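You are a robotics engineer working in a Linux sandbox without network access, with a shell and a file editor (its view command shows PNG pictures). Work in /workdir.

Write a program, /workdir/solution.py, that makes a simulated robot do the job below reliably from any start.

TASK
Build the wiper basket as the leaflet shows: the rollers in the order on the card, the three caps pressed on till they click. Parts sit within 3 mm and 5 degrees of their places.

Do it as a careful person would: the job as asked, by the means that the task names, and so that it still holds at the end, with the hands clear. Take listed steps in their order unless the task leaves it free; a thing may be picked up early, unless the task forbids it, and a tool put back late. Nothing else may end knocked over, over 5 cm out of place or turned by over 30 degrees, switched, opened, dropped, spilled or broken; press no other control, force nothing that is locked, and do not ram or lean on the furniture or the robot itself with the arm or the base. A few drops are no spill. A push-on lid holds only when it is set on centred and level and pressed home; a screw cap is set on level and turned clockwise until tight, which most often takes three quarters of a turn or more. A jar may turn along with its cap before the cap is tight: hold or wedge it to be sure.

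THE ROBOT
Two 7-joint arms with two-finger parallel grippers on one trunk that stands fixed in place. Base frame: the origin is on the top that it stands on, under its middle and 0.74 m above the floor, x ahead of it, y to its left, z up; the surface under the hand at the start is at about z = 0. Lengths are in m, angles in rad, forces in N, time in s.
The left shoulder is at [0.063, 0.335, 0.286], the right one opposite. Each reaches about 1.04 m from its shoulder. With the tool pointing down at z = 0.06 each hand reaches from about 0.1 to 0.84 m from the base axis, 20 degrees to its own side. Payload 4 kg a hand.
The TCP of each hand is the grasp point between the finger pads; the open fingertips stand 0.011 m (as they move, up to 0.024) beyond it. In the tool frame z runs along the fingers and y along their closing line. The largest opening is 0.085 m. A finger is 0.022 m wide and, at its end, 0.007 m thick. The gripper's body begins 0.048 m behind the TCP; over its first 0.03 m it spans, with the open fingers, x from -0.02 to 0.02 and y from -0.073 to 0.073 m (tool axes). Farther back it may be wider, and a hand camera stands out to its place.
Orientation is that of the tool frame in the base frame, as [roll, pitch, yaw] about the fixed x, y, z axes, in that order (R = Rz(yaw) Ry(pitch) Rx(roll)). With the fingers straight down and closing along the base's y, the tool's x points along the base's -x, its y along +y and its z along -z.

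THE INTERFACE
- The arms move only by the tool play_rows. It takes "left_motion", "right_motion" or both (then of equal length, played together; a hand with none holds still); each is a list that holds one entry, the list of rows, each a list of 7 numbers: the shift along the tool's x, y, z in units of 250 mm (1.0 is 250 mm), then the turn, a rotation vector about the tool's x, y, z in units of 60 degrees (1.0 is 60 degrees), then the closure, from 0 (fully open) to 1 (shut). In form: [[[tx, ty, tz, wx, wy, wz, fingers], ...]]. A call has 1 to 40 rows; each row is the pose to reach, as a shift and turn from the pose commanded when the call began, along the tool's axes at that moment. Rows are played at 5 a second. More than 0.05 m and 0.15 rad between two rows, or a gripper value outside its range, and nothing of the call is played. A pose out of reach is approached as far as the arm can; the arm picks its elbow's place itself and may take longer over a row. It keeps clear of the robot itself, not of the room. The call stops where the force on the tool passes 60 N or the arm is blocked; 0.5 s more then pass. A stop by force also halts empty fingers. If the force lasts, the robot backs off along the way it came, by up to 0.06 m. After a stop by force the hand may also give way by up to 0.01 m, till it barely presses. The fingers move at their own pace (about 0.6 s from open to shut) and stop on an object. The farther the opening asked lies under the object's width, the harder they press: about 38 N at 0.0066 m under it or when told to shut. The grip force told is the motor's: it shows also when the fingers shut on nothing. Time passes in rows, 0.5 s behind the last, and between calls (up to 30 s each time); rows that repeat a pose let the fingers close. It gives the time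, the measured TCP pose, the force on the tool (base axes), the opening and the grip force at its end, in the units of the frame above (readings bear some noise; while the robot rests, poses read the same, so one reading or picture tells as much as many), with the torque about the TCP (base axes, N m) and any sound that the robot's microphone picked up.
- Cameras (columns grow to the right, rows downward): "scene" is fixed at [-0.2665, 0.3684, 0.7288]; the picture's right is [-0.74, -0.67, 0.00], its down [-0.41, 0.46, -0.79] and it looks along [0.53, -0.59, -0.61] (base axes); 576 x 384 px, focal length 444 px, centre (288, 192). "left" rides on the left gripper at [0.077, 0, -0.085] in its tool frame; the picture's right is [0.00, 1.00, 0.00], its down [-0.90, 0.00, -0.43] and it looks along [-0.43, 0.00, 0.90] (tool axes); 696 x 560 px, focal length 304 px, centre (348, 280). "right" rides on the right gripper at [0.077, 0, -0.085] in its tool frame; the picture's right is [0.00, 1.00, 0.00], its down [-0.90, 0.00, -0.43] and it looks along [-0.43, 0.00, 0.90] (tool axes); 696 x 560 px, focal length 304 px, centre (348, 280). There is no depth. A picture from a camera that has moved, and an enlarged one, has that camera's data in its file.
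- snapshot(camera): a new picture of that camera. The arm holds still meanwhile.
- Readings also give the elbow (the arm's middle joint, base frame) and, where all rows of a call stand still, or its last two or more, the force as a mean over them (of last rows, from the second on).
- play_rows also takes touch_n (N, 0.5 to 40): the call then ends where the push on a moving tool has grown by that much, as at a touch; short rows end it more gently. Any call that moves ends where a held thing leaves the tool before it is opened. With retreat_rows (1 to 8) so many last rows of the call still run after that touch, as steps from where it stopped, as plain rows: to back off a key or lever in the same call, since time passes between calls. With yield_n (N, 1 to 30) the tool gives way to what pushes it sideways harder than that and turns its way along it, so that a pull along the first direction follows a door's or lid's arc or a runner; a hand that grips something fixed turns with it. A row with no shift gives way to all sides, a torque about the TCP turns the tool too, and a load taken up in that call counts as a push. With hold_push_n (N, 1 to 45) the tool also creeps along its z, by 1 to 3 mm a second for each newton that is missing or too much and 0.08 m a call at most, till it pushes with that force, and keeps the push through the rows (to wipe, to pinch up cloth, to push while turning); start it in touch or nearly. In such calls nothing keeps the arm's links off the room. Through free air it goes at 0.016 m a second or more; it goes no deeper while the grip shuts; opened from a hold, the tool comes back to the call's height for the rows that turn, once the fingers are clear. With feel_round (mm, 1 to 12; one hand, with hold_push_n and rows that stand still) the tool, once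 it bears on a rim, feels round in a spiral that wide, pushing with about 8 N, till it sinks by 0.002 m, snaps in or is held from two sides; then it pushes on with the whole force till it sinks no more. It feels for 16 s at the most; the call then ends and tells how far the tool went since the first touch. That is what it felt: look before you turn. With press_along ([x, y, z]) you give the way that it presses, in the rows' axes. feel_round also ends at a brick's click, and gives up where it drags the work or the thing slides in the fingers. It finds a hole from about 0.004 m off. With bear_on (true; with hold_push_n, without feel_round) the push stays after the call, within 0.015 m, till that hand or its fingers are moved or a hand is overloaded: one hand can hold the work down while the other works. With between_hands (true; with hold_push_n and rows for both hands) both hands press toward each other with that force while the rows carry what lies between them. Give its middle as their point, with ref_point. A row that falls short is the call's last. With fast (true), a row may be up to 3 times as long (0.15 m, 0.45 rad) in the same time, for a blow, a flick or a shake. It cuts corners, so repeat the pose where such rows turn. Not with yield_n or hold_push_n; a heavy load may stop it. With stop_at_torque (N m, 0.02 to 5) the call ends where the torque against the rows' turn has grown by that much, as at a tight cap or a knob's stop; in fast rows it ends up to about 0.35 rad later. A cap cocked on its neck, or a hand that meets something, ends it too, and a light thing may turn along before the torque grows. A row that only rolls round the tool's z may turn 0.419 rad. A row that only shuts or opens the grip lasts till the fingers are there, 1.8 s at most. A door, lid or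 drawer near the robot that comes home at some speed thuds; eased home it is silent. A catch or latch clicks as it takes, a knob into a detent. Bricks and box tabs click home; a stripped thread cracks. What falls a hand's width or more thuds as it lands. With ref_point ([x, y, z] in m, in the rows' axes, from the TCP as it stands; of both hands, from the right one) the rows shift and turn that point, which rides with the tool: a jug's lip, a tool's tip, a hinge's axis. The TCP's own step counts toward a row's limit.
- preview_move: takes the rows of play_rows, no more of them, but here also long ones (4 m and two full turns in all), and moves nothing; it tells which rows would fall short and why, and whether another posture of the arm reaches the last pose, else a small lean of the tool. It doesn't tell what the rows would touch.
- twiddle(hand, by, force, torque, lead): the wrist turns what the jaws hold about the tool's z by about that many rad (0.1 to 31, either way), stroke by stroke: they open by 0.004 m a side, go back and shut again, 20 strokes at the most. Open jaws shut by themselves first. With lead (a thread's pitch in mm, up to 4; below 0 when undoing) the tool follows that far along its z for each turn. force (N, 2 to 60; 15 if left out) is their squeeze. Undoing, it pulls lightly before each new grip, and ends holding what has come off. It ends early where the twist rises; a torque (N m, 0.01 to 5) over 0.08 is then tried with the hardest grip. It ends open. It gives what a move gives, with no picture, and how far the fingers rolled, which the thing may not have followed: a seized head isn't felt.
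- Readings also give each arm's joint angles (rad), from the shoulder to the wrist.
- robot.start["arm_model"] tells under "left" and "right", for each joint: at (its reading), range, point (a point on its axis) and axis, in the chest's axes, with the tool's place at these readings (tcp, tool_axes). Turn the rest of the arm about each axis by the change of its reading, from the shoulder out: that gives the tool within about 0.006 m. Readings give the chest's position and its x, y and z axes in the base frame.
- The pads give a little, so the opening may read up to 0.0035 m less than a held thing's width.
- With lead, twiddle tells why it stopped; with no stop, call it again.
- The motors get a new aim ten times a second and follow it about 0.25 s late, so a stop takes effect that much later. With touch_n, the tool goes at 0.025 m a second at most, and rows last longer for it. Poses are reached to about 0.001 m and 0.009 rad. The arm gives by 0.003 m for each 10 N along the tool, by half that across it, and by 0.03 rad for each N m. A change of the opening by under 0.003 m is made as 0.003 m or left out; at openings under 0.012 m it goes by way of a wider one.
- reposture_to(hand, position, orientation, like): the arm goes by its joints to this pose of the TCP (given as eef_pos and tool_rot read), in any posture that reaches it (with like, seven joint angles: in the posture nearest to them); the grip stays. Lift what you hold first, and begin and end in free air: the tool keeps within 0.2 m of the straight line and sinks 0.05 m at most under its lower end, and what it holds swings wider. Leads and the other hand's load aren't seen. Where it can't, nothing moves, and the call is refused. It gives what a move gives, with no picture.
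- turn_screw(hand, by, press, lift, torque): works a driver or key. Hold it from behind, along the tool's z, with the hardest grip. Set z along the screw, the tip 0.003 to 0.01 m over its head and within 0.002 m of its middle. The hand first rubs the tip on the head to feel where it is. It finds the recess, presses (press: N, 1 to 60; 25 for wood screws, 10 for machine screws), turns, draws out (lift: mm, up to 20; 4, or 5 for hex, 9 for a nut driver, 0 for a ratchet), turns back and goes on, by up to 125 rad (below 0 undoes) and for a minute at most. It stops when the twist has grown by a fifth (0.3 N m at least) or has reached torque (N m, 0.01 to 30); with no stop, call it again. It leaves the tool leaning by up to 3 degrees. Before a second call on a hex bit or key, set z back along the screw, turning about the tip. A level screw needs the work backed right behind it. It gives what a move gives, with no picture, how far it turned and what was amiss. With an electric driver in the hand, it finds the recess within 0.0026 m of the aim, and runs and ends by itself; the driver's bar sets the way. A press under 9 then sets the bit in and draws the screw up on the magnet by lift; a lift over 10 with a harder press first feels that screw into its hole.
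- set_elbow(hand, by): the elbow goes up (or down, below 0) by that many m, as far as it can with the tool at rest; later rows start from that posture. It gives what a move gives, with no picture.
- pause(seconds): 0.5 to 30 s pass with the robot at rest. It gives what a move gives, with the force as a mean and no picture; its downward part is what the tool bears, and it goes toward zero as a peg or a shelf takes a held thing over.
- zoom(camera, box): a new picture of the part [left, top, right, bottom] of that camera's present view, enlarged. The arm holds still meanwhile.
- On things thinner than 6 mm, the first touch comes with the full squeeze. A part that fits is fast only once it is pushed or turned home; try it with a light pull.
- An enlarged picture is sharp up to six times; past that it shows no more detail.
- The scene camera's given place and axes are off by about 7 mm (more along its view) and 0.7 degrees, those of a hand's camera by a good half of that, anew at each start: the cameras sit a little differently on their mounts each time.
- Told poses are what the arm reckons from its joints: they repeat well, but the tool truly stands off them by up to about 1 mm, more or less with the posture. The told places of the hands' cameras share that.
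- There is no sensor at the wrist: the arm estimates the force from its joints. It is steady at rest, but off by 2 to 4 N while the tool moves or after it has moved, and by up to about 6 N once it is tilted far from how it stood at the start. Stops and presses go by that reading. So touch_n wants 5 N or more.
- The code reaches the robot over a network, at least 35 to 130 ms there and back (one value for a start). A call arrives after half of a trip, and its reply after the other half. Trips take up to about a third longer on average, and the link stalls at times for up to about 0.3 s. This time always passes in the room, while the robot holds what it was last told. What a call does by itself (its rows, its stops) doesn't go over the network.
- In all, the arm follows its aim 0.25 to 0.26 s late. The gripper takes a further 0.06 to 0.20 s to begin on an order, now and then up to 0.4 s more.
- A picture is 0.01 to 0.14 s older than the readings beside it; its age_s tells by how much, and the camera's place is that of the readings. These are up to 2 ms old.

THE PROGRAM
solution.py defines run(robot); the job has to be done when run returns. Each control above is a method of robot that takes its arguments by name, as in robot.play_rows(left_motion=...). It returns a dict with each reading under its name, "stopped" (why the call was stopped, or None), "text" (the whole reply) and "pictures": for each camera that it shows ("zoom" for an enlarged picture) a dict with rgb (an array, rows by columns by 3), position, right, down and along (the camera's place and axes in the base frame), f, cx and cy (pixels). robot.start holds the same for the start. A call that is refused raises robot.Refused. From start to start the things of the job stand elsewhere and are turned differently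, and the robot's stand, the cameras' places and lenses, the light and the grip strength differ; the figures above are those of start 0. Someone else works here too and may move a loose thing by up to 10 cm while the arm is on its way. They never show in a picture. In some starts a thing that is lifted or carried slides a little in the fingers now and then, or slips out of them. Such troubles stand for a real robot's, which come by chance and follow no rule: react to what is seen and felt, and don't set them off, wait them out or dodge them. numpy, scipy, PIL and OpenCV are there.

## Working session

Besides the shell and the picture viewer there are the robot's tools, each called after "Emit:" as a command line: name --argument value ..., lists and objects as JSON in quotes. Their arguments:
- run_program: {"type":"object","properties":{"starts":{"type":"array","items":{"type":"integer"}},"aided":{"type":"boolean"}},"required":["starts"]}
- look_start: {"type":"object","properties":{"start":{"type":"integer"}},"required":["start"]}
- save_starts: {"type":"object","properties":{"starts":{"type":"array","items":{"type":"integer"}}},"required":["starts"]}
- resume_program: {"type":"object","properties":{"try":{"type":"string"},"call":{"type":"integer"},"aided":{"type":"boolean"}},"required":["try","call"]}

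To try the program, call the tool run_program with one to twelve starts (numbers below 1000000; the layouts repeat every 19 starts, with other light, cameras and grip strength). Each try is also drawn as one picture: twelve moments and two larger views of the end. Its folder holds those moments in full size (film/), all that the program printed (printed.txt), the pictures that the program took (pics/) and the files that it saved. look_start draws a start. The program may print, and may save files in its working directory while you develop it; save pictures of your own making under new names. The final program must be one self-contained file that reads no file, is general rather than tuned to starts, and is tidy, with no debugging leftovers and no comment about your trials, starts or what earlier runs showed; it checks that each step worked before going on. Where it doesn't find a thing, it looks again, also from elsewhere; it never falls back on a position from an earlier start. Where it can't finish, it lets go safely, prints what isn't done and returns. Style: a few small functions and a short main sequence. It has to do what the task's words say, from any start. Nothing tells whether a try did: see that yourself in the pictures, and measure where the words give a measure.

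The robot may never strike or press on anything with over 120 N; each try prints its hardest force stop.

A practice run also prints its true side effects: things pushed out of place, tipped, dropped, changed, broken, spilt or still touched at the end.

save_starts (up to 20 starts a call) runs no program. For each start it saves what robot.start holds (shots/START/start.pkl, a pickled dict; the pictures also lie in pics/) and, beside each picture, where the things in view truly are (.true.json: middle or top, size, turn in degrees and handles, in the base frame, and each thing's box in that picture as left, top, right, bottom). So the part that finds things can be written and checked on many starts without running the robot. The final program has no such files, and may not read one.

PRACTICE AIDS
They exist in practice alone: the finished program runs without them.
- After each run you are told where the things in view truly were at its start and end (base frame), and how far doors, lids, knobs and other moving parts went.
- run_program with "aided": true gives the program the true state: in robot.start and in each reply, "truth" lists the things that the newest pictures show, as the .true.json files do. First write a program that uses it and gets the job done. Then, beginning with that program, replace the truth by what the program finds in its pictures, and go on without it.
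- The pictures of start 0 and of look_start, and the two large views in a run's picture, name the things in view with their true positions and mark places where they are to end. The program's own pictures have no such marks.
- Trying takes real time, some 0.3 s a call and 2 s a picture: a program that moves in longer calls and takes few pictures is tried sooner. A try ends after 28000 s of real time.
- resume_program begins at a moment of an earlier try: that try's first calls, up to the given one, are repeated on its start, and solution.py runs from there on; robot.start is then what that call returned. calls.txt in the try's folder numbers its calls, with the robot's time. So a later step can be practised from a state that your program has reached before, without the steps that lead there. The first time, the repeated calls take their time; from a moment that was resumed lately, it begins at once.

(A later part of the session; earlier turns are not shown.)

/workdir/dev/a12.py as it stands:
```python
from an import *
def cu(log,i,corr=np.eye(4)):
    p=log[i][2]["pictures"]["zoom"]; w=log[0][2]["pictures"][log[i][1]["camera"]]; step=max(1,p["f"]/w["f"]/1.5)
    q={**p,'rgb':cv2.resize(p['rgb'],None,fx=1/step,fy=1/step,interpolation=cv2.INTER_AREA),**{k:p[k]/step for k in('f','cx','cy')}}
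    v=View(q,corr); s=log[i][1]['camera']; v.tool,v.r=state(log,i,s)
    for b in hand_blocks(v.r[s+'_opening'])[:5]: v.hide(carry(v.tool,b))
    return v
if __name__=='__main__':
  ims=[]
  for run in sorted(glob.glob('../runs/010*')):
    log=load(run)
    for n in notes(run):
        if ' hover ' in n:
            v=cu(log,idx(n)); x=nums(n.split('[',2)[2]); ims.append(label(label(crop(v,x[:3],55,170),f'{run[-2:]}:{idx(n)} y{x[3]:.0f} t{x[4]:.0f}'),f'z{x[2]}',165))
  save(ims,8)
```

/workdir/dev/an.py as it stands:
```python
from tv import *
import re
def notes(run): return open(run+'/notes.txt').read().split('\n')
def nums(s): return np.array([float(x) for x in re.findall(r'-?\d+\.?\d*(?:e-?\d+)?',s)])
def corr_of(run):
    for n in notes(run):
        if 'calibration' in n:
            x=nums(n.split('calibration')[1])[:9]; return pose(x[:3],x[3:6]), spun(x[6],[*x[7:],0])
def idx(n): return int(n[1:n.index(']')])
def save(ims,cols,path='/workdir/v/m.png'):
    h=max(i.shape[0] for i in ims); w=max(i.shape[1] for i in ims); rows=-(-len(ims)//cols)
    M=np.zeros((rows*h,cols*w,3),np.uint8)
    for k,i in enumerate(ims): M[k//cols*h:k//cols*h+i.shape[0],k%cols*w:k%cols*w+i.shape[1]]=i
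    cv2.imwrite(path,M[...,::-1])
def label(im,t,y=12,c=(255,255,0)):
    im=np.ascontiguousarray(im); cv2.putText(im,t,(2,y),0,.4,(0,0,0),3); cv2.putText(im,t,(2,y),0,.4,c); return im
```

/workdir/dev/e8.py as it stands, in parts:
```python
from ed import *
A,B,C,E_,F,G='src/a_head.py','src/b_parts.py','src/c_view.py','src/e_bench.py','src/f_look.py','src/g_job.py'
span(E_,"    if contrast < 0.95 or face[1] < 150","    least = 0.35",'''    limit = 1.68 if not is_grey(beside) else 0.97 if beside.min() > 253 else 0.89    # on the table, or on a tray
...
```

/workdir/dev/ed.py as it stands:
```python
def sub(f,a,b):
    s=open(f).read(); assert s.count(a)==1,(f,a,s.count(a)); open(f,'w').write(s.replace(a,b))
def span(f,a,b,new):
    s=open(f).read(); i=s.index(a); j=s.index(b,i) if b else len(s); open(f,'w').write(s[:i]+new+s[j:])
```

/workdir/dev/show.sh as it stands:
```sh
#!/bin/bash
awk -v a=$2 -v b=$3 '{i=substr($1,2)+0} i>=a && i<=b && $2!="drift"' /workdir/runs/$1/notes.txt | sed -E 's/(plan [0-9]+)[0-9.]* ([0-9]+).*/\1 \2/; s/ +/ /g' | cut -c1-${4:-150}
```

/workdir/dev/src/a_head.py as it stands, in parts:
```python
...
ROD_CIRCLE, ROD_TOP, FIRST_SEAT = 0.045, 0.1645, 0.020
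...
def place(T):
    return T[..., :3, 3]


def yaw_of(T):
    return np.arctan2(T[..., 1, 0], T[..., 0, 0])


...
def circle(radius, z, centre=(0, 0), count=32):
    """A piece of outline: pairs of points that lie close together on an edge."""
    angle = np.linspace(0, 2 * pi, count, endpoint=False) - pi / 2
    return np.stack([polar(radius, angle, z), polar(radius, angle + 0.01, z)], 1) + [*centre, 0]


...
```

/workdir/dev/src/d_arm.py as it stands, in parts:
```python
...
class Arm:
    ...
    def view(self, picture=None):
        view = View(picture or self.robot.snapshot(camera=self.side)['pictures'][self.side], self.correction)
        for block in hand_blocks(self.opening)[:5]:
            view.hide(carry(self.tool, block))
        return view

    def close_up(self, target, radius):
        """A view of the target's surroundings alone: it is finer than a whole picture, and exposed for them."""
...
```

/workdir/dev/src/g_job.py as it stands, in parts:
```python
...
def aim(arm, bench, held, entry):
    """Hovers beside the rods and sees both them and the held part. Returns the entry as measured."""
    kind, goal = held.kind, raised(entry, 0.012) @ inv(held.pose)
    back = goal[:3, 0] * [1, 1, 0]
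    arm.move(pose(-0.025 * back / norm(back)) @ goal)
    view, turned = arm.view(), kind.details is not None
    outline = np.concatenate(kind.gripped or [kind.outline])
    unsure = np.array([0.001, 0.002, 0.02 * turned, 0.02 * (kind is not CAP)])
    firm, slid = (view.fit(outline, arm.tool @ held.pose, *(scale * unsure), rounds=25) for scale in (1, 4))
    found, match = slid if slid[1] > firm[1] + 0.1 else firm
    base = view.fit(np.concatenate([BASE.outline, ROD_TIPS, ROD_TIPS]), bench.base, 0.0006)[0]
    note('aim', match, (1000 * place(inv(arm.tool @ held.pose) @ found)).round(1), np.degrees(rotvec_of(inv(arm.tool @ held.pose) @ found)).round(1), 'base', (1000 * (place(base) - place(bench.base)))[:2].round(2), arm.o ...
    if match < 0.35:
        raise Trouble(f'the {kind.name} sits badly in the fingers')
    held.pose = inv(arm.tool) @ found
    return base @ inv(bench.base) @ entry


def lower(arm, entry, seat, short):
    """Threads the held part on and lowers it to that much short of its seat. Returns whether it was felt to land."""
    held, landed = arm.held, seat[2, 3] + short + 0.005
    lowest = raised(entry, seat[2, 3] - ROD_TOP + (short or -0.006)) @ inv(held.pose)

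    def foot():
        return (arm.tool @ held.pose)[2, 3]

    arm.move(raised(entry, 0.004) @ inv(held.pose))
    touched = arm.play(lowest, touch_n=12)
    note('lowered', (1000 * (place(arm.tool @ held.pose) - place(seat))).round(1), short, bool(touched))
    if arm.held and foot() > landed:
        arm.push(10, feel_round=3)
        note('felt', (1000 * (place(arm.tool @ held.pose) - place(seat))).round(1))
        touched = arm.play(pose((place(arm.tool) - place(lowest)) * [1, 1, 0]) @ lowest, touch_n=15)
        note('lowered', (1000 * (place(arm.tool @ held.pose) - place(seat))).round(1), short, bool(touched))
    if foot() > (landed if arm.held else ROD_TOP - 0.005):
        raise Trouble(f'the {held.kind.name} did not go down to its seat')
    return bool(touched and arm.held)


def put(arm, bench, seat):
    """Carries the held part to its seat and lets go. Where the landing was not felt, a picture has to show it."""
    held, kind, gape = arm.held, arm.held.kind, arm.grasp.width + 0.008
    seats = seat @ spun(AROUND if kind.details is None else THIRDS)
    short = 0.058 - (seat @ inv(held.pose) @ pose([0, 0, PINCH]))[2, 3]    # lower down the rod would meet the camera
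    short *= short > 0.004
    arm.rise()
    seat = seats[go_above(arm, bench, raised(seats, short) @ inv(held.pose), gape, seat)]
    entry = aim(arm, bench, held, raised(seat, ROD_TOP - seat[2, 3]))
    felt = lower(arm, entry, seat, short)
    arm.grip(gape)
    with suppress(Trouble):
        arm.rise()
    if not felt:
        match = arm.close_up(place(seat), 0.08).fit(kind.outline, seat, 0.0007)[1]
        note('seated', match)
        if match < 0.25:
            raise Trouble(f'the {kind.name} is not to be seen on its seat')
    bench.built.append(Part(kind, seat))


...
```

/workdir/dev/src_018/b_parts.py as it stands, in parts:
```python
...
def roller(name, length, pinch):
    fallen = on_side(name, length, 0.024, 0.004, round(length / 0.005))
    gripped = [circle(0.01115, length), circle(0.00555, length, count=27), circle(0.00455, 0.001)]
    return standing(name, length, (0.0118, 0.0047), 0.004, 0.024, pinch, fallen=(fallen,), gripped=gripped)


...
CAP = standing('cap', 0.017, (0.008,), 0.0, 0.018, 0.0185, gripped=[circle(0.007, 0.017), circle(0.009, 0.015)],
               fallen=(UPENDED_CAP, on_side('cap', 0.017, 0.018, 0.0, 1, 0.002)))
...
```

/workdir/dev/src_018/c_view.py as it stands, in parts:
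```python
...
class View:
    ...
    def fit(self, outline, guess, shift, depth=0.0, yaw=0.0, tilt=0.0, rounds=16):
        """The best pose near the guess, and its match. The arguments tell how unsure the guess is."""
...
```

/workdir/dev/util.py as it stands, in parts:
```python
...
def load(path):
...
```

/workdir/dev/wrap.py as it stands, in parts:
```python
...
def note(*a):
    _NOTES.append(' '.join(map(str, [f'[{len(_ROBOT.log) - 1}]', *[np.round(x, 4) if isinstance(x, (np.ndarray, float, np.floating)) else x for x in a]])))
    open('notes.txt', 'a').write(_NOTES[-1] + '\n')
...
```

```bash
cd /workdir/dev; cat > t.py <<'E'
from ed import *
sub('src/b_parts.py',"    gripped = [circle(0.01115, length), circle(0.00555, length, count=27), circle(0.00455, 0.001)]\n",
"    gripped = [circle(0.012, length - 0.001), circle(0.01115, length), circle(0.00555, length, count=27),\n               circle(0.00455, 0.001)]\n")
f='src/g_job.py'
span(f,"    view, turned = arm.view()","    base = view.fit(np.conc",'''    view, turned, guess = arm.view(), kind.details is not None, arm.tool @ held.pose
    outline = np.concatenate(kind.gripped or [kind.outline])
    unsure = np.array([0.001, 0.002, 0.02 * turned, 0.02 * (kind is not CAP)])
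    firm, slid = (view.fit(outline, guess, *(scale * unsure), rounds=25) for scale in (1, 4))
    found, match = slid if slid[1] > firm[1] + 0.1 or norm(place(firm[0]) - place(guess)) > 0.005 else firm
''')
sub(f,"held, landed = arm.held, seat[2, 3] + short + 0.005","held, landed = arm.held, seat[2, 3] + short + min(0.008, 0.4 * (ROD_TOP - seat[2, 3]))")
sub(f,"    if not felt:\n","    note('shot', arm.close_up(place(seat), 0.08) and kind.name, place(seat), yaw_of(seat))\n    if not felt:\n")
E
python3 t.py; ./build.sh
```

```text
1110 ../solution.py
```

Emit:
run_program --starts '[224,225,226,227,228,229,230,231]'

```text
start 224: the program ran to its end; ended at 707 s after 399 calls; force stops 0; side effects: none; picture: runs/021_start224/film.png
truly, at the start (base frame, m): short black roller middle [0.192, 0.065, 0.014], turned -74.0 degrees; long white roller middle [0.231, 0.479, 0.024], turned -79.0 degrees; long white roller middle [0.238, 0.423, 0.024], turned -79.0 degrees; short black roller middle [0.204, 0.01, 0.014], turned -74.0 degrees; long white roller middle [0.252, 0.366, 0.024], turned -79.0 degrees; short black roller middle [0.225, -0.045, 0.014], turned -74.0 degrees; long white roller middle [0.284, 0.488, 0.024], turned -79.0 degrees; short black roller middle [0.244, 0.08, 0.014], turned -74.0 degrees; short black roller middle [0.264, 0.024, 0.014], turned -74.0 degrees; long white roller middle [0.299, 0.431, 0.024], turned -79.0 degrees; long white roller middle [0.306, 0.375, 0.024], turned -79.0 degrees; short black roller middle [0.277, -0.03, 0.014], turned -74.0 degrees; middle ring middle [0.441, 0.474, 0.015], turned -91.0 degrees; drive spider middle [0.445, 0.081, 0.014], turned 78.0 degrees; blue retaining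 cap middle [0.207, 0.234, 0.009], turned 6.0 degrees; blue retaining cap middle [0.232, -0.169, 0.009], turned 136.0 degrees
truly, at the end (base frame, m): long white roller middle [0.337, 0.191, 0.126], turned -121.0 degrees; long white roller middle [0.337, 0.269, 0.106], turned -77.0 degrees; long white roller middle [0.338, 0.191, 0.04], turned -169.0 degrees; long white roller middle [0.405, 0.23, 0.106], turned -78.0 degrees; short black roller middle [0.337, 0.27, 0.03], turned -24.0 degrees; short black roller middle [0.405, 0.23, 0.07], turned -29.0 degrees; long white roller middle [0.337, 0.269, 0.06], turned -21.0 degrees; long white roller middle [0.405, 0.23, 0.04], turned -34.0 degrees; short black roller middle [0.337, 0.269, 0.136], turned -13.0 degrees; middle ring middle [0.36, 0.229, 0.083], turned 150.0 degrees; drive spider middle [0.355, 0.24, 0.16], turned 30.0 degrees; blue retaining cap middle [0.337, 0.269, 0.162], turned 20.0 degrees; blue retaining cap middle [0.337, 0.191, 0.162], turned -179.0 degrees; blue retaining cap middle [0.405, 0.23, 0.162], turned 131.0 degrees
done True injected 0 set down 0 troubles 1 MB 291

start 225: the program ran to its end; ended at 709 s after 396 calls; force stops 0; side effects: none; picture: runs/021_start225/film.png
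truly, at the start (base frame, m): short black roller middle [0.177, 0.195, 0.014], turned -90.0 degrees; long white roller middle [0.265, 0.606, 0.024], turned -107.0 degrees; long white roller middle [0.245, 0.553, 0.024], turned -107.0 degrees; short black roller middle [0.173, 0.139, 0.014], turned -90.0 degrees; long white roller middle [0.231, 0.496, 0.024], turned -107.0 degrees; short black roller middle [0.176, 0.08, 0.014], turned -90.0 degrees; long white roller middle [0.316, 0.589, 0.024], turned -107.0 degrees; short black roller middle [0.231, 0.193, 0.014], turned -90.0 degrees; short black roller middle [0.234, 0.135, 0.014], turned -90.0 degrees; long white roller middle [0.303, 0.532, 0.024], turned -107.0 degrees; long white roller middle [0.283, 0.479, 0.024], turned -107.0 degrees; short black roller middle [0.23, 0.079, 0.014], turned -90.0 degrees; middle ring middle [0.448, 0.544, 0.015], turned -102.0 degrees; drive spider middle [0.445, 0.184, 0.014], turned -71.0 degrees; blue retaining cap middle [0.382, 0.02, 0.009], turned 119.0 degrees; blue retaining cap middle [0.305, 0.043, 0.009], turned -123.0 degrees
truly, at the end (base frame, m): short black roller middle [0.406, 0.33, 0.07], turned -64.0 degrees; long white roller middle [0.338, 0.291, 0.126], turned 151.0 degrees; long white roller middle [0.338, 0.368, 0.106], turned -120.0 degrees; short black roller middle [0.338, 0.291, 0.096], turned -77.0 degrees; long white roller middle [0.338, 0.291, 0.04], turned 87.0 degrees; short black roller middle [0.406, 0.33, 0.136], turned -91.0 degrees; long white roller middle [0.405, 0.329, 0.106], turned -106.0 degrees; short black roller middle [0.338, 0.369, 0.03], turned -65.0 degrees; short black roller middle [0.338, 0.291, 0.07],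 turned -101.0 degrees; long white roller middle [0.337, 0.369, 0.06], turned -32.0 degrees; long white roller middle [0.406, 0.33, 0.04], turned -136.0 degrees; short black roller middle [0.338, 0.369, 0.136], turned -61.0 degrees; middle ring middle [0.359, 0.33, 0.083], turned 150.0 degrees; drive spider middle [0.355, 0.34, 0.16], turned 30.0 degrees; blue retaining cap middle [0.405, 0.33, 0.162], turned 150.0 degrees; blue retaining cap middle [0.337, 0.369, 0.162], turned -73.0 degrees
done True injected 0 set down 0 troubles 1 MB 299

start 226: the program ran to its end; ended at 1045 s after 416 calls; force stops 4, the hardest at 62 N; side effects: none; picture: runs/021_start226/film.png
truly, at the start (base frame, m): short black roller middle [0.281, 0.263, 0.014], turned -90.0 degrees; long white roller middle [0.276, 0.747, 0.024], turned -90.0 degrees; long white roller middle [0.272, 0.691, 0.024], turned -90.0 degrees; short black roller middle [0.277, 0.207, 0.014], turned -90.0 degrees; long white roller middle [0.276, 0.632, 0.024], turned -90.0 degrees; short black roller middle [0.281, 0.148, 0.014], turned -90.0 degrees; long white roller middle [0.33, 0.746, 0.024], turned -90.0 degrees; short black roller middle [0.335, 0.262, 0.014], turned -90.0 degrees; short black roller middle [0.339, 0.203, 0.014], turned -90.0 degrees; long white roller middle [0.334, 0.688, 0.024], turned -90.0 degrees; long white roller middle [0.331, 0.632, 0.024], turned -90.0 degrees; short black roller middle [0.335, 0.147, 0.014], turned -90.0 degrees; middle ring middle [0.452, 0.664, 0.015], turned -99.0 degrees; drive spider middle [0.455, 0.254, 0.014], turned -91.0 degrees; blue retaining cap middle [0.439, 0.161, 0.009], turned 121.0 degrees; blue retaining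 cap middle [0.138, 0.158, 0.009], turned -68.0 degrees
truly, at the end (base frame, m): short black roller middle [0.338, 0.469, 0.05], turned -16.0 degrees; long white roller middle [0.359, 0.03, 0.02], turned 148.0 degrees; long white roller middle [0.473, 0.554, 0.011], turned 67.0 degrees; short black roller middle [0.277, 0.207, 0.014], turned -90.0 degrees; long white roller middle [0.337, 0.391, 0.04], turned -74.0 degrees; short black roller middle [0.281, 0.148, 0.014], turned -90.0 degrees; long white roller middle [0.4, 0.829, 0.02], turned -88.0 degrees; short black roller middle [0.338, 0.469, 0.03], turned -88.0 degrees; short black roller middle [0.339, 0.203, 0.014], turned -90.0 degrees; long white roller middle [0.199, 0.831, 0.02], turned -88.0 degrees; long white roller middle [0.405, 0.431, 0.04], turned -121.0 degrees; short black roller middle [0.335, 0.147, 0.014], turned -90.0 degrees; middle ring middle [0.452, 0.664, 0.015], turned -99.0 degrees; drive spider middle [0.455, 0.254, 0.014], turned -91.0 degrees; blue retaining cap middle [0.439, 0.161, 0.009], turned 121.0 degrees; blue retaining cap middle [0.138, 0.158, 0.009], turned -68.0 degrees
Not done: the next white roller could not be put in place. Only the first 3 of the 17 parts are on the base.
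done False injected 0 set down 7 troubles 24 MB 313

start 227: the program ran to its end; ended at 711 s after 400 calls; force stops 0; side effects: none; picture: runs/021_start227/film.png
truly, at the start (base frame, m): short black roller middle [0.167, -0.279, 0.014], turned -87.0 degrees; long white roller middle [0.206, 0.115, 0.024], turned -129.0 degrees; long white roller middle [0.168, 0.074, 0.024], turned -129.0 degrees; short black roller middle [0.166, -0.336, 0.014], turned -87.0 degrees; long white roller middle [0.134, 0.026, 0.024], turned -129.0 degrees; short black roller middle [0.173, -0.394, 0.014], turned -87.0 degrees; long white roller middle [0.247, 0.08, 0.024], turned -129.0 degrees; short black roller middle [0.222, -0.278, 0.014], turned -87.0 degrees; short black roller middle [0.228, -0.336, 0.014], turned -87.0 degrees; long white roller middle [0.213, 0.033, 0.024], turned -129.0 degrees; long white roller middle [0.175, -0.009, 0.024], turned -129.0 degrees; short black roller middle [0.228, -0.392, 0.014], turned -87.0 degrees; middle ring middle [0.382, 0.116, 0.015], turned -96.0 degrees; drive spider middle [0.393, -0.347, 0.014], turned -72.0 degrees; blue retaining cap middle [0.258, -0.52, 0.009], turned -130.0 degrees; blue retaining cap middle [0.393, -0.544, 0.009], turned -170.0 degrees
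truly, at the end (base frame, m): short black roller middle [0.355, -0.12, 0.07], turned -87.0 degrees; long white roller middle [0.288, -0.159, 0.126], turned -174.0 degrees; short black roller middle [0.288, -0.159, 0.096], turned -86.0 degrees; long white roller middle [0.288, -0.081, 0.106], turned -41.0 degrees; long white roller middle [0.287, -0.081, 0.06], turned -23.0 degrees; short black roller middle [0.287, -0.081, 0.03], turned -23.0 degrees; long white roller middle [0.287, -0.159, 0.04], turned -145.0 degrees; long white roller middle [0.356, -0.12, 0.04], turned 141.0 degrees; short black roller middle [0.288, -0.08, 0.136], turned -42.0 degrees; middle ring middle [0.31, -0.12, 0.083], turned 150.0 degrees; drive spider middle [0.304, -0.11, 0.16], turned 30.0 degrees; blue retaining cap middle [0.355, -0.12, 0.162], turned -25.0 degrees; blue retaining cap middle [0.287, -0.159, 0.162], turned -170.0 degrees; blue retaining cap middle [0.287, -0.081, 0.162], turned -145.0 degrees; steel drip cup middle [0.2, -0.635, 0.031], turned -90.0 degrees; purple drop counter middle [0.26, -0.635, 0.028], turned -90.0 degrees
done True injected 0 set down 0 troubles 1 MB 299

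start 228: the program ran to its end; ended at 665 s after 389 calls; force stops 0; side effects: none; picture: runs/021_start228/film.png
truly, at the start (base frame, m): long white roller middle [0.236, 0.189, 0.024], turned -121.0 degrees; long white roller middle [0.203, 0.143, 0.024], turned -121.0 degrees; short black roller middle [0.173, -0.342, 0.014], turned -90.0 degrees; long white roller middle [0.177, 0.091, 0.024], turned -121.0 degrees; short black roller middle [0.177, -0.401, 0.014], turned -90.0 degrees; long white roller middle [0.281, 0.16, 0.024], turned -121.0 degrees; short black roller middle [0.231, -0.287, 0.014], turned -90.0 degrees; short black roller middle [0.235, -0.346, 0.014], turned -90.0 degrees; long white roller middle [0.254, 0.108, 0.024], turned -121.0 degrees; long white roller middle [0.223, 0.062, 0.024], turned -121.0 degrees; short black roller middle [0.232, -0.401, 0.014], turned -90.0 degrees; middle ring middle [0.41, 0.065, 0.015], turned -90.0 degrees; drive spider middle [0.406, -0.201, 0.014], turned 1.0 degrees; blue retaining cap middle [0.186, -0.21, 0.009], turned -67.0 degrees; blue retaining cap middle [0.401, -0.501, 0.009], turned 0.0 degrees; blue retaining cap middle [0.279, -0.491, 0.009], turned -104.0 degrees
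truly, at the end (base frame, m): long white roller middle [0.287, -0.159, 0.126], turned -120.0 degrees; long white roller middle [0.355, -0.12, 0.106], turned -120.0 degrees; short black roller middle [0.287, -0.158, 0.096], turned -77.0 degrees; long white roller middle [0.288, -0.081, 0.06], turned 60.0 degrees; short black roller middle [0.356, -0.12, 0.136], turned -60.0 degrees; long white roller middle [0.288, -0.081, 0.106], turned 29.0 degrees; short black roller middle [0.288, -0.081, 0.03], turned 16.0 degrees; short black roller middle [0.287, -0.159, 0.07], turned -153.0 degrees; long white roller middle [0.287, -0.158, 0.04], turned -136.0 degrees; long white roller middle [0.356, -0.12, 0.04], turned -151.0 degrees; short black roller middle [0.287, -0.081, 0.136], turned -27.0 degrees; middle ring middle [0.31, -0.12, 0.083], turned 150.0 degrees; drive spider middle [0.304, -0.11, 0.16], turned 30.0 degrees; blue retaining cap middle [0.287, -0.081, 0.162], turned -52.0 degrees; blue retaining cap middle [0.287, -0.159, 0.162], turned -15.0 degrees; blue retaining cap middle [0.355, -0.12, 0.162], turned 0.0 degrees
done True injected 0 set down 0 troubles 1 MB 291

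start 229: the program ran to its end; ended at 674 s after 394 calls; force stops 0; side effects: none; picture: runs/021_start229/film.png
truly, at the start (base frame, m): short black roller middle [0.181, -0.26, 0.014], turned -80.0 degrees; long white roller middle [0.176, 0.236, 0.024], turned -72.0 degrees; long white roller middle [0.189, 0.182, 0.024], turned -72.0 degrees; short black roller middle [0.187, -0.316, 0.014], turned -80.0 degrees; long white roller middle [0.211, 0.127, 0.024], turned -72.0 degrees; short black roller middle [0.201, -0.373, 0.014], turned -80.0 degrees; long white roller middle [0.228, 0.252, 0.024], turned -72.0 degrees; short black roller middle [0.234, -0.252, 0.014], turned -80.0 degrees; short black roller middle [0.248, -0.309, 0.014], turned -80.0 degrees; long white roller middle [0.249, 0.197, 0.024], turned -72.0 degrees; long white roller middle [0.263, 0.143, 0.024], turned -72.0 degrees; short black roller middle [0.255, -0.364, 0.014], turned -80.0 degrees; middle ring middle [0.398, 0.172, 0.015], turned -86.0 degrees; drive spider middle [0.406, -0.258, 0.014], turned -84.0 degrees; blue retaining cap middle [0.151, -0.124, 0.009], turned 89.0 degrees; blue retaining cap middle [0.422, -0.14, 0.009], turned 74.0 degrees
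truly, at the end (base frame, m): short black roller middle [0.355, -0.07, 0.07], turned -96.0 degrees; long white roller middle [0.288, -0.109, 0.126], turned -106.0 degrees; long white roller middle [0.288, -0.031, 0.106], turned 138.0 degrees; short black roller middle [0.288, -0.109, 0.096], turned -81.0 degrees; long white roller middle [0.288, -0.11, 0.04], turned -54.0 degrees; long white roller middle [0.355, -0.07, 0.106], turned -88.0 degrees; short black roller middle [0.287, -0.031, 0.03], turned 32.0 degrees; short black roller middle [0.287, -0.11, 0.07], turned -154.0 degrees; long white roller middle [0.287, -0.031, 0.06], turned 90.0 degrees; long white roller middle [0.356, -0.07, 0.04], turned -101.0 degrees; short black roller middle [0.288, -0.03, 0.136], turned -48.0 degrees; middle ring middle [0.31, -0.07, 0.083], turned 150.0 degrees; drive spider middle [0.322, -0.07, 0.16], turned -90.0 degrees; blue retaining cap middle [0.287, -0.109, 0.162], turned 1.0 degrees; blue retaining cap middle [0.355, -0.07, 0.162], turned 163.0 degrees; blue retaining cap middle [0.287, -0.031, 0.162], turned 14.0 degrees
done True injected 0 set down 0 troubles 1 MB 294

start 230: the program ran to its end; ended at 707 s after 390 calls; force stops 0; side effects: none; picture: runs/021_start230/film.png
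truly, at the start (base frame, m): short black roller middle [0.17, 0.239, 0.014], turned -95.0 degrees; long white roller middle [0.18, 0.651, 0.024], turned -83.0 degrees; long white roller middle [0.183, 0.595, 0.024], turned -83.0 degrees; short black roller middle [0.161, 0.183, 0.014], turned -95.0 degrees; long white roller middle [0.194, 0.537, 0.024], turned -83.0 degrees; short black roller middle [0.16, 0.124, 0.014], turned -95.0 degrees; long white roller middle [0.234, 0.657, 0.024], turned -83.0 degrees; short black roller middle [0.224, 0.232, 0.014], turned -95.0 degrees; short black roller middle [0.222, 0.174, 0.014], turned -95.0 degrees; long white roller middle [0.244, 0.599, 0.024], turned -83.0 degrees; long white roller middle [0.248, 0.543, 0.024], turned -83.0 degrees; short black roller middle [0.214, 0.118, 0.014], turned -95.0 degrees; middle ring middle [0.372, 0.585, 0.015], turned -81.0 degrees; drive spider middle [0.39, 0.152, 0.014], turned -77.0 degrees; blue retaining cap middle [0.335, 0.037, 0.009], turned 24.0 degrees; blue retaining cap middle [0.284, -0.025, 0.009], turned -110.0 degrees
truly, at the end (base frame, m): short black roller middle [0.355, 0.379, 0.07], turned -49.0 degrees; long white roller middle [0.288, 0.341, 0.126], turned -171.0 degrees; long white roller middle [0.287, 0.419, 0.106], turned -98.0 degrees; long white roller middle [0.288, 0.341, 0.04], turned 96.0 degrees; short black roller middle [0.356, 0.38, 0.136], turned -79.0 degrees; long white roller middle [0.354, 0.38, 0.106], turned -113.0 degrees; long white roller middle [0.356, 0.38, 0.04], turned -98.0 degrees; middle ring middle [0.31, 0.38, 0.083], turned 150.0 degrees; drive spider middle [0.304, 0.389, 0.16], turned 30.0 degrees; blue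 retaining cap middle [0.287, 0.341, 0.162], turned -82.0 degrees; blue retaining cap middle [0.355, 0.38, 0.162], turned 144.0 degrees; roller tray middle [0.214, 0.597, 0.006], turned -83.0 degrees
done True injected 0 set down 0 troubles 0 MB 297

start 231: the program ran to its end; ended at 904 s after 452 calls; force stops 0; side effects: none; picture: runs/021_start231/film.png
truly, at the start (base frame, m): short black roller middle [0.237, -0.305, 0.014], turned -90.0 degrees; long white roller middle [0.154, 0.162, 0.024], turned -85.0 degrees; long white roller middle [0.155, 0.106, 0.024], turned -85.0 degrees; short black roller middle [0.233, -0.361, 0.014], turned -90.0 degrees; long white roller middle [0.164, 0.048, 0.024], turned -85.0 degrees; short black roller middle [0.237, -0.42, 0.014], turned -90.0 degrees; long white roller middle [0.208, 0.165, 0.024], turned -85.0 degrees; short black roller middle [0.291, -0.306, 0.014], turned -90.0 degrees; short black roller middle [0.294, -0.365, 0.014], turned -90.0 degrees; long white roller middle [0.217, 0.107, 0.024], turned -85.0 degrees; long white roller middle [0.218, 0.051, 0.024], turned -85.0 degrees; short black roller middle [0.291, -0.421, 0.014], turned -90.0 degrees; middle ring middle [0.381, 0.062, 0.015], turned -59.0 degrees; drive spider middle [0.411, -0.293, 0.014], turned -82.0 degrees; blue retaining cap middle [0.166, -0.135, 0.009], turned -79.0 degrees; blue retaining cap middle [0.44, -0.205, 0.009], turned 59.0 degrees
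truly, at the end (base frame, m): long white roller middle [0.288, -0.159, 0.126], turned -127.0 degrees; long white roller middle [0.288, -0.081, 0.106], turned 97.0 degrees; short black roller middle [0.288, -0.158, 0.096], turned -57.0 degrees; long white roller middle [0.287, -0.159, 0.04], turned -84.0 degrees; short black roller middle [0.356, -0.12, 0.136], turned -45.0 degrees; long white roller middle [0.354, -0.12, 0.106], turned -101.0 degrees; short black roller middle [0.287, -0.081, 0.03], turned -43.0 degrees; short black roller middle [0.287, -0.159, 0.07], turned -152.0 degrees; long white roller middle [0.287, -0.081, 0.06], turned 50.0 degrees; long white roller middle [0.356, -0.12, 0.04], turned -115.0 degrees; short black roller middle [0.287, -0.081, 0.136], turned -30.0 degrees; middle ring middle [0.31, -0.12, 0.083], turned 150.0 degrees; drive spider middle [0.321, -0.12, 0.16], turned -90.0 degrees; blue retaining cap middle [0.287, -0.081, 0.162], turned -50.0 degrees; blue retaining cap middle [0.355, -0.12, 0.162], turned 164.0 degrees; steel drip cup middle [0.2, -0.635, 0.031], turned -90.0 degrees
Not done: no further cap is to be found. Only the first 16 of the 17 parts are on the base.
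done False injected 0 set down 0 troubles 2 MB 301
```

```bash
cd /workdir/dev; ./show.sh 021_start226 30 125 150 | grep -v " plan " | head -50; echo; grep -n "TROUBLE\|EVENT" ../runs/021_start231/notes.txt | cut -c1-130
```

```text
[32] loose wr(334,686)0.75 wr(330,744)0.74 wr(276,745)0.65 wr(277,630)0.62 wr(272,689)0.51 mr(452,663)0.81 wr(330,632)0.75 br(336,146)0.69 br(339,202)
[32] card [ 0.5452 0.1874 -0.0003] 0.0297 0.6943
[34] card [ 0.5452 0.1868 -0.0027] 0.0211 0.668
[34] cells [ 70. 246. 246. 79. 247. 74. 248. 78. 248. 74. 75. 246.]
[34] [['b', 'w', 'w', 'b'], ['w', 'b', 'w', 'b'], ['w', 'b', 'b', 'w']] [array([0.337, 0.468, 0. ]), array([0.405, 0.43 , 0. ]), array([0.337, 0.39 , 
[38] confirm black roller False [0.3364 0.2624 0.004 ] 0.0 0.6261
[40] confirm black roller True [0.3369 0.262 0.004 ] 0.0 0.5979
[42] gripped 0.0236
[47] aim 0.6974 [ 0.2 -1.5 1.7] [-0.5 1.2 0. ] base [1.52 0.31] 0.0236 fits 0.6974 0.6979
[49] EVENT play_rows 112.9 stopped in row 3 (left hand): the held thing left the tool; the commanded pose is now the measured o
[49] lowered [ 0.8 -0.4 64.3] 0.0197 True
[50] EVENT play_rows 128.2 stopped in row 1 (left hand): it sank and bears again, or is held from two sides; the commanded pose
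[50] felt [ 0.8 -0.4 64.1]
[51] lowered [ 0.9 -0.4 64. ] 0.0197 True
[51] TROUBLE the black roller did not go down to its seat
[52] EVENT play_rows 130.4 stopped in row 3 (left hand): the force on the tool passed its limit at 60 N (the readings are from 
[52] TROUBLE stopped in row 3 (left hand): the force on the tool passed its limit at 60 N (the readings are from 
[53] EVENT play_rows 135.8 stopped in row 3 (left hand): the force on the tool passed its limit at 62 N (the readings are from 
[53] TROUBLE stopped in row 3 (left hand): the force on the tool passed its limit at 62 N (the readings are from 
[54] EVENT play_rows 143.1 stopped in row 3 (left hand): the force on the tool passed its limit at 60 N (the readings are from 
[54] TROUBLE stopped in row 3 (left hand): the force on the tool passed its limit at 60 N (the readings are from 
[55] EVENT play_rows 149.8 stopped in row 3 (left hand): the force on the tool passed its limit at 61 N (the readings are from 
[55] TROUBLE stopped in row 3 (left hand): the force on the tool passed its limit at 61 N (the readings are from 
[56] EVENT play_rows 156.6 stopped in row 3 (left hand): the held thing left the tool; the commanded pose is now the measured o
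[56] TROUBLE the part slipped from the fingers
[59] loose wr(330,744)0.74 wr(276,745)0.65 mr(452,663)0.81 br(336,146)0.69 br(281,146)0.69 c(139,157)0.69 s(443,256)0.76 c(438,161)0.74 c(171,233)0.69
[62] confirm black roller False [0.2822 0.2633 0.004 ] 0.0 0.6807
[64] confirm black roller True [0.2823 0.2629 0.004 ] 0.0 0.5496
[66] gripped 0.0236
[71] aim 0.6561 [ 0.2 -0.1 0.8] [ 0.3 -0.5 -0. ] base [0.9 0.09] 0.0236 fits 0.6561 0.6562
[73] lowered [ 1.3 0.7 20.7] 0.0195 False
[76] shot black roller [0.3373 0.4684 0.02 ] 1.3106
[77] seated 0.5898
[83] confirm white roller False [0.3309 0.6311 0.004 ] 0.0 0.7016
[85] confirm white roller True [0.3314 0.6315 0.004 ] 0.0 0.675
[87] gripped 0.0236
[92] aim 0.6037 [-0.3 0.5 -0.5] [ 0.1 0.3 -0. ] base [ 1.05 -0.19] 0.0236 fits 0.6037 0.6035
[94] lowered [ 0.9 -0.3 -0.5] 0.0 True
[97] shot white roller [0.4049 0.4295 0.02 ] -0.2602
[100] confirm white roller False [0.2777 0.6319 0.004 ] 0.0 0.707
[102] confirm white roller True [0.2768 0.6322 0.004 ] 0.0 0.7111
[104] gripped 0.0236
[105] EVENT play_rows 240.5 stopped in row 4 (left hand): the held thing left the tool; the commanded pose is now the measured o
[105] TROUBLE the part slipped from the fingers
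[109] loose wr(330,744)0.74 wr(276,745)0.65 br(336,146)0.69 br(281,146)0.69 c(139,157)0.69 s(443,256)0.76 c(438,161)0.74 c(171,233)0.69 wr(333,689)0.7
[112] confirm white roller False [0.2768 0.63 0.004 ] 0.0 0.7045
[114] confirm white roller True [0.2764 0.6302 0.004 ] 0.0 0.6841
[116] gripped 0.0236
[121] aim 0.5404 [ 0.4 0. -1. ] [-0.1 -0.3 -0. ] base [0.48 0.38] 0.0236 fits 0.5404 0.5408
[123] lowered [ 0. 0.6 -0.9] 0.0 False

122:[202] TROUBLE the fingers missed the white roller
194:[331]   EVENT play_rows 591.5 snap stopped in row 1 (right hand): the force on the tool changed by as much as was asked; the c
208:[356]   EVENT play_rows 628.9 snap stopped in row 1 (right hand): the force on the tool changed by as much as was asked; the c
220:[376]   EVENT play_rows 654.1 thud, thud stopped in row 4 (right hand): the held thing left the tool; the commanded pose is no
221:[376] TROUBLE the part slipped from the fingers
```

```bash
cd /workdir/dev; cat > t.py <<'E'
from a12 import *
log=load('../runs/021_start226')
for i in range(48,58): print(i,log[i][0],log[i][2].get('left_opening'),log[i][2].get('left_eef_pos'),log[i][2].get('left_wrist_force'))
print(log[49][2]['text'][:500])
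log=load('../runs/021_start231')
for i in range(372,380): print(i,log[i][0],log[i][2].get('right_opening'),log[i][2].get('right_eef_pos'))
print(log[376][2]['text'][:400]); print(np.round(log[376][1]['right_motion'][0],2)[:7])
E
python3 t.py; ./show.sh 021_start231 366 392 170 | grep -v plan
```

```text
48 play_rows 0.0236 [0.3399, 0.4768, 0.195] [-0.3, -1.9, -0.1]
49 play_rows 0.008 [0.3394, 0.4763, 0.1103] [1.1, -0.1, 0.4]
50 play_rows 0.008 [0.3396, 0.4764, 0.11] [1.2, -1.2, 0.6]
51 play_rows 0.008 [0.3395, 0.4763, 0.11] [0.1, -1.5, 0.9]
52 play_rows 0.008 [0.3397, 0.4767, 0.1186] [1.1, -0.1, 0.2]
53 play_rows 0.008 [0.3395, 0.4772, 0.126] [-0.3, -0.9, 0.3]
54 play_rows 0.008 [0.34, 0.4791, 0.1479] [-0.4, -0.8, 0.4]
55 play_rows 0.008 [0.34, 0.4798, 0.1706] [1.0, -0.7, 1.8]
56 play_rows 0.0 [0.3406, 0.4799, 0.2542] [0.0, -2.1, 0.0]
57 play_rows 0.0852 [0.33, 0.4401, 0.3108] [0.9, -1.6, -0.8]
t: 112.9
left_eef_pos: [0.3394, 0.4763, 0.1103]
left_tool_rot: [-3.135, -0.682, -1.836]
left_wrist_force: [1.1, -0.1, 0.4]
left_moment: [0.07, 0.16, -0.05]
left_opening: 0.008
left_gripper_force: 28.0
left_joint angles: [-0.768, 0.724, 0.045, 1.768, -0.354, 1.29, 2.859]
left_elbow: [0.2571, 0.528, 0.6011]
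right_eef_pos: [0.1372, -0.6686, 0.419]
right_tool_rot: [3.109, 0.028, 0.974]
right_wrist_force: [-0.5, -0.5, -0.5]
right_moment: [0.11, -0.11, 0.1]
right_opening: 0.0852
right_gripper_force: 0
372 zoom None None
373 play_rows 0.0289 [0.365, -0.5239, 0.0273]
374 play_rows 0.0175 [0.3652, -0.5238, 0.028]
375 play_rows 0.0175 [0.3649, -0.5238, 0.2603]
376 play_rows 0.0 [0.3818, -0.4226, 0.2895]
377 play_rows 0.085 [0.3702, -0.3819, 0.3099]
378 reposture_to 0.085 [0.3703, -0.3817, 0.31]
379 snapshot None None
t: 654.1
left_eef_pos: [0.1369, 0.6683, 0.4189]
left_tool_rot: [-3.117, 0.035, -1.15]
left_wrist_force: [-1.8, -1.9, -0.5]
left_moment: [0.36, -0.21, -0.11]
left_opening: 0.085
left_gripper_force: 0.1
left_joint angles: [-1.14, 0.044, 0.225, 1.459, -0.009, 1.599, 2.513]
left_elbow: [0.0631, 0.35, 0.7059]
right_eef_pos: [0.3818, -0.4226, 0.2895]
right_tool_rot: [-3.138, -0.691, 1.977]
right_wrist_f
[[ 0.12  0.06  0.05  0.03 -0.   -0.04  1.  ]
 [ 0.24  0.11  0.1   0.06 -0.   -0.07  1.  ]
 [ 0.36  0.17  0.15  0.09 -0.   -0.11  1.  ]
 [ 0.48  0.23  0.2   0.12 -0.   -0.14  1.  ]
 [ 0.58  0.23  0.28  0.15 -0.   -0.17  1.  ]
 [ 0.68  0.24  0.36  0.17 -0.   -0.2   1.  ]
 [ 0.78  0.24  0.44  0.2  -0.   -0.24  1.  ]]
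[370] confirm cap False [ 0.364 -0.5158 0. ] 0.0 0.7523
[372] confirm cap True [ 0.3632 -0.5163 0. ] 0.0 0.6189
[374] gripped 0.0175
[376] EVENT play_rows 654.1 thud, thud stopped in row 4 (right hand): the held thing left the tool; the commanded pose is now the measured 
[376] TROUBLE the part slipped from the fingers
[380] loose 
[384] loose 
[387] loose 
[391] loose 
```

View /workdir/runs/021_start231/film.png

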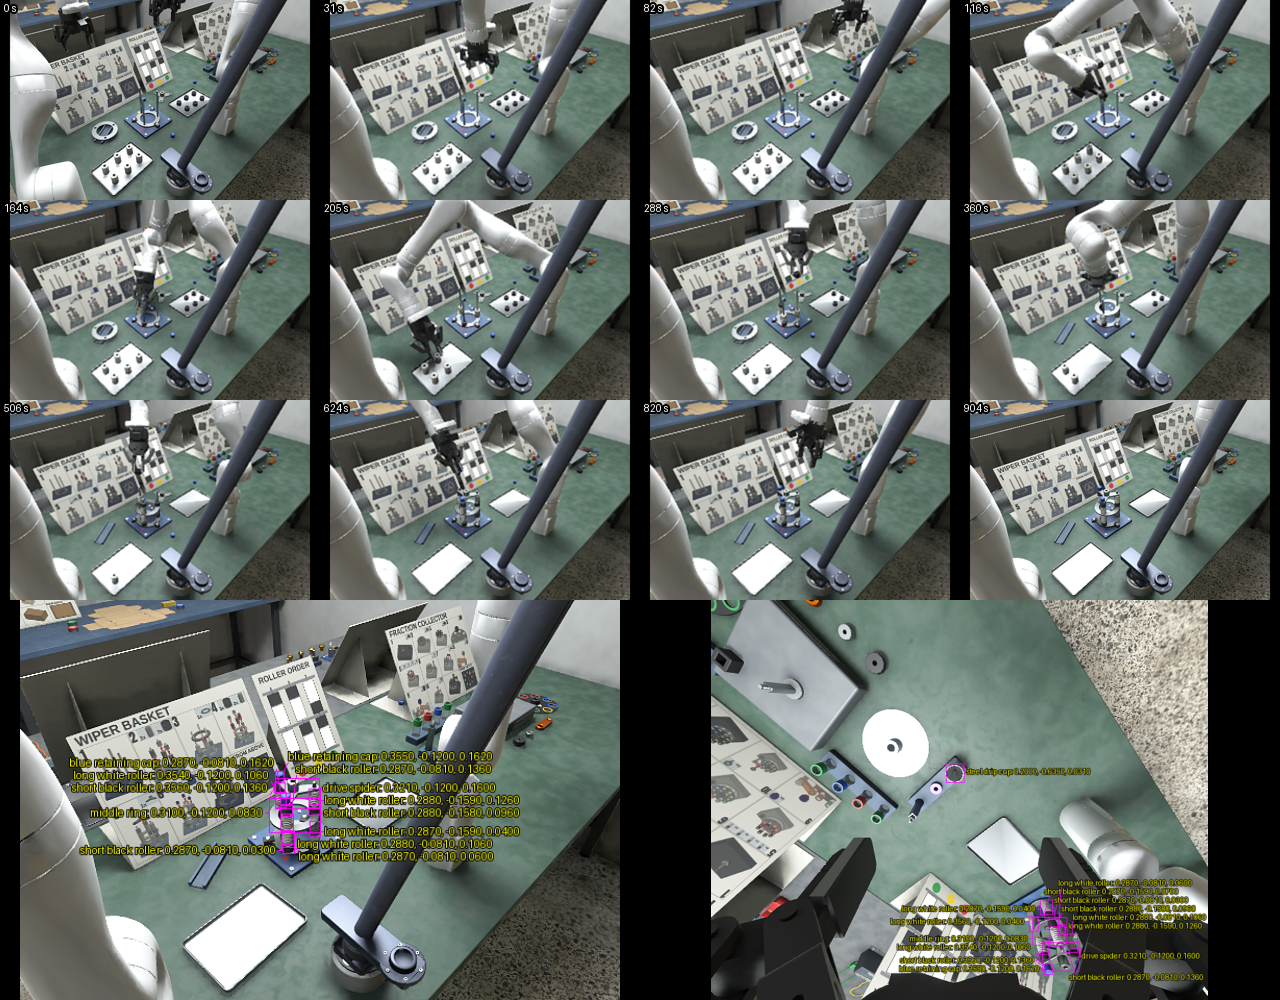

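```bash
cd /workdir/dev; cat > t.py <<'E'
from a12 import *
log=load('../runs/021_start231')
I=[i for i in range(376,len(log)) if log[i][0]=='snapshot']; print(I)
ims=[label(cv2.resize(log[i][2]['pictures']['right']['rgb'],(600,483),interpolation=cv2.INTER_AREA),'%d %s'%(i,np.round(log[i][2]['pictures']['right']['position'],2))) for i in [I[k] for k in (0,3,7,8,12,14,16,18,19)]]
save(ims,3)
E
python3 t.py
```

```text
[379, 383, 386, 390, 393, 397, 400, 405, 408, 411, 414, 419, 422, 425, 428, 432, 435, 440, 443, 447, 450]
```

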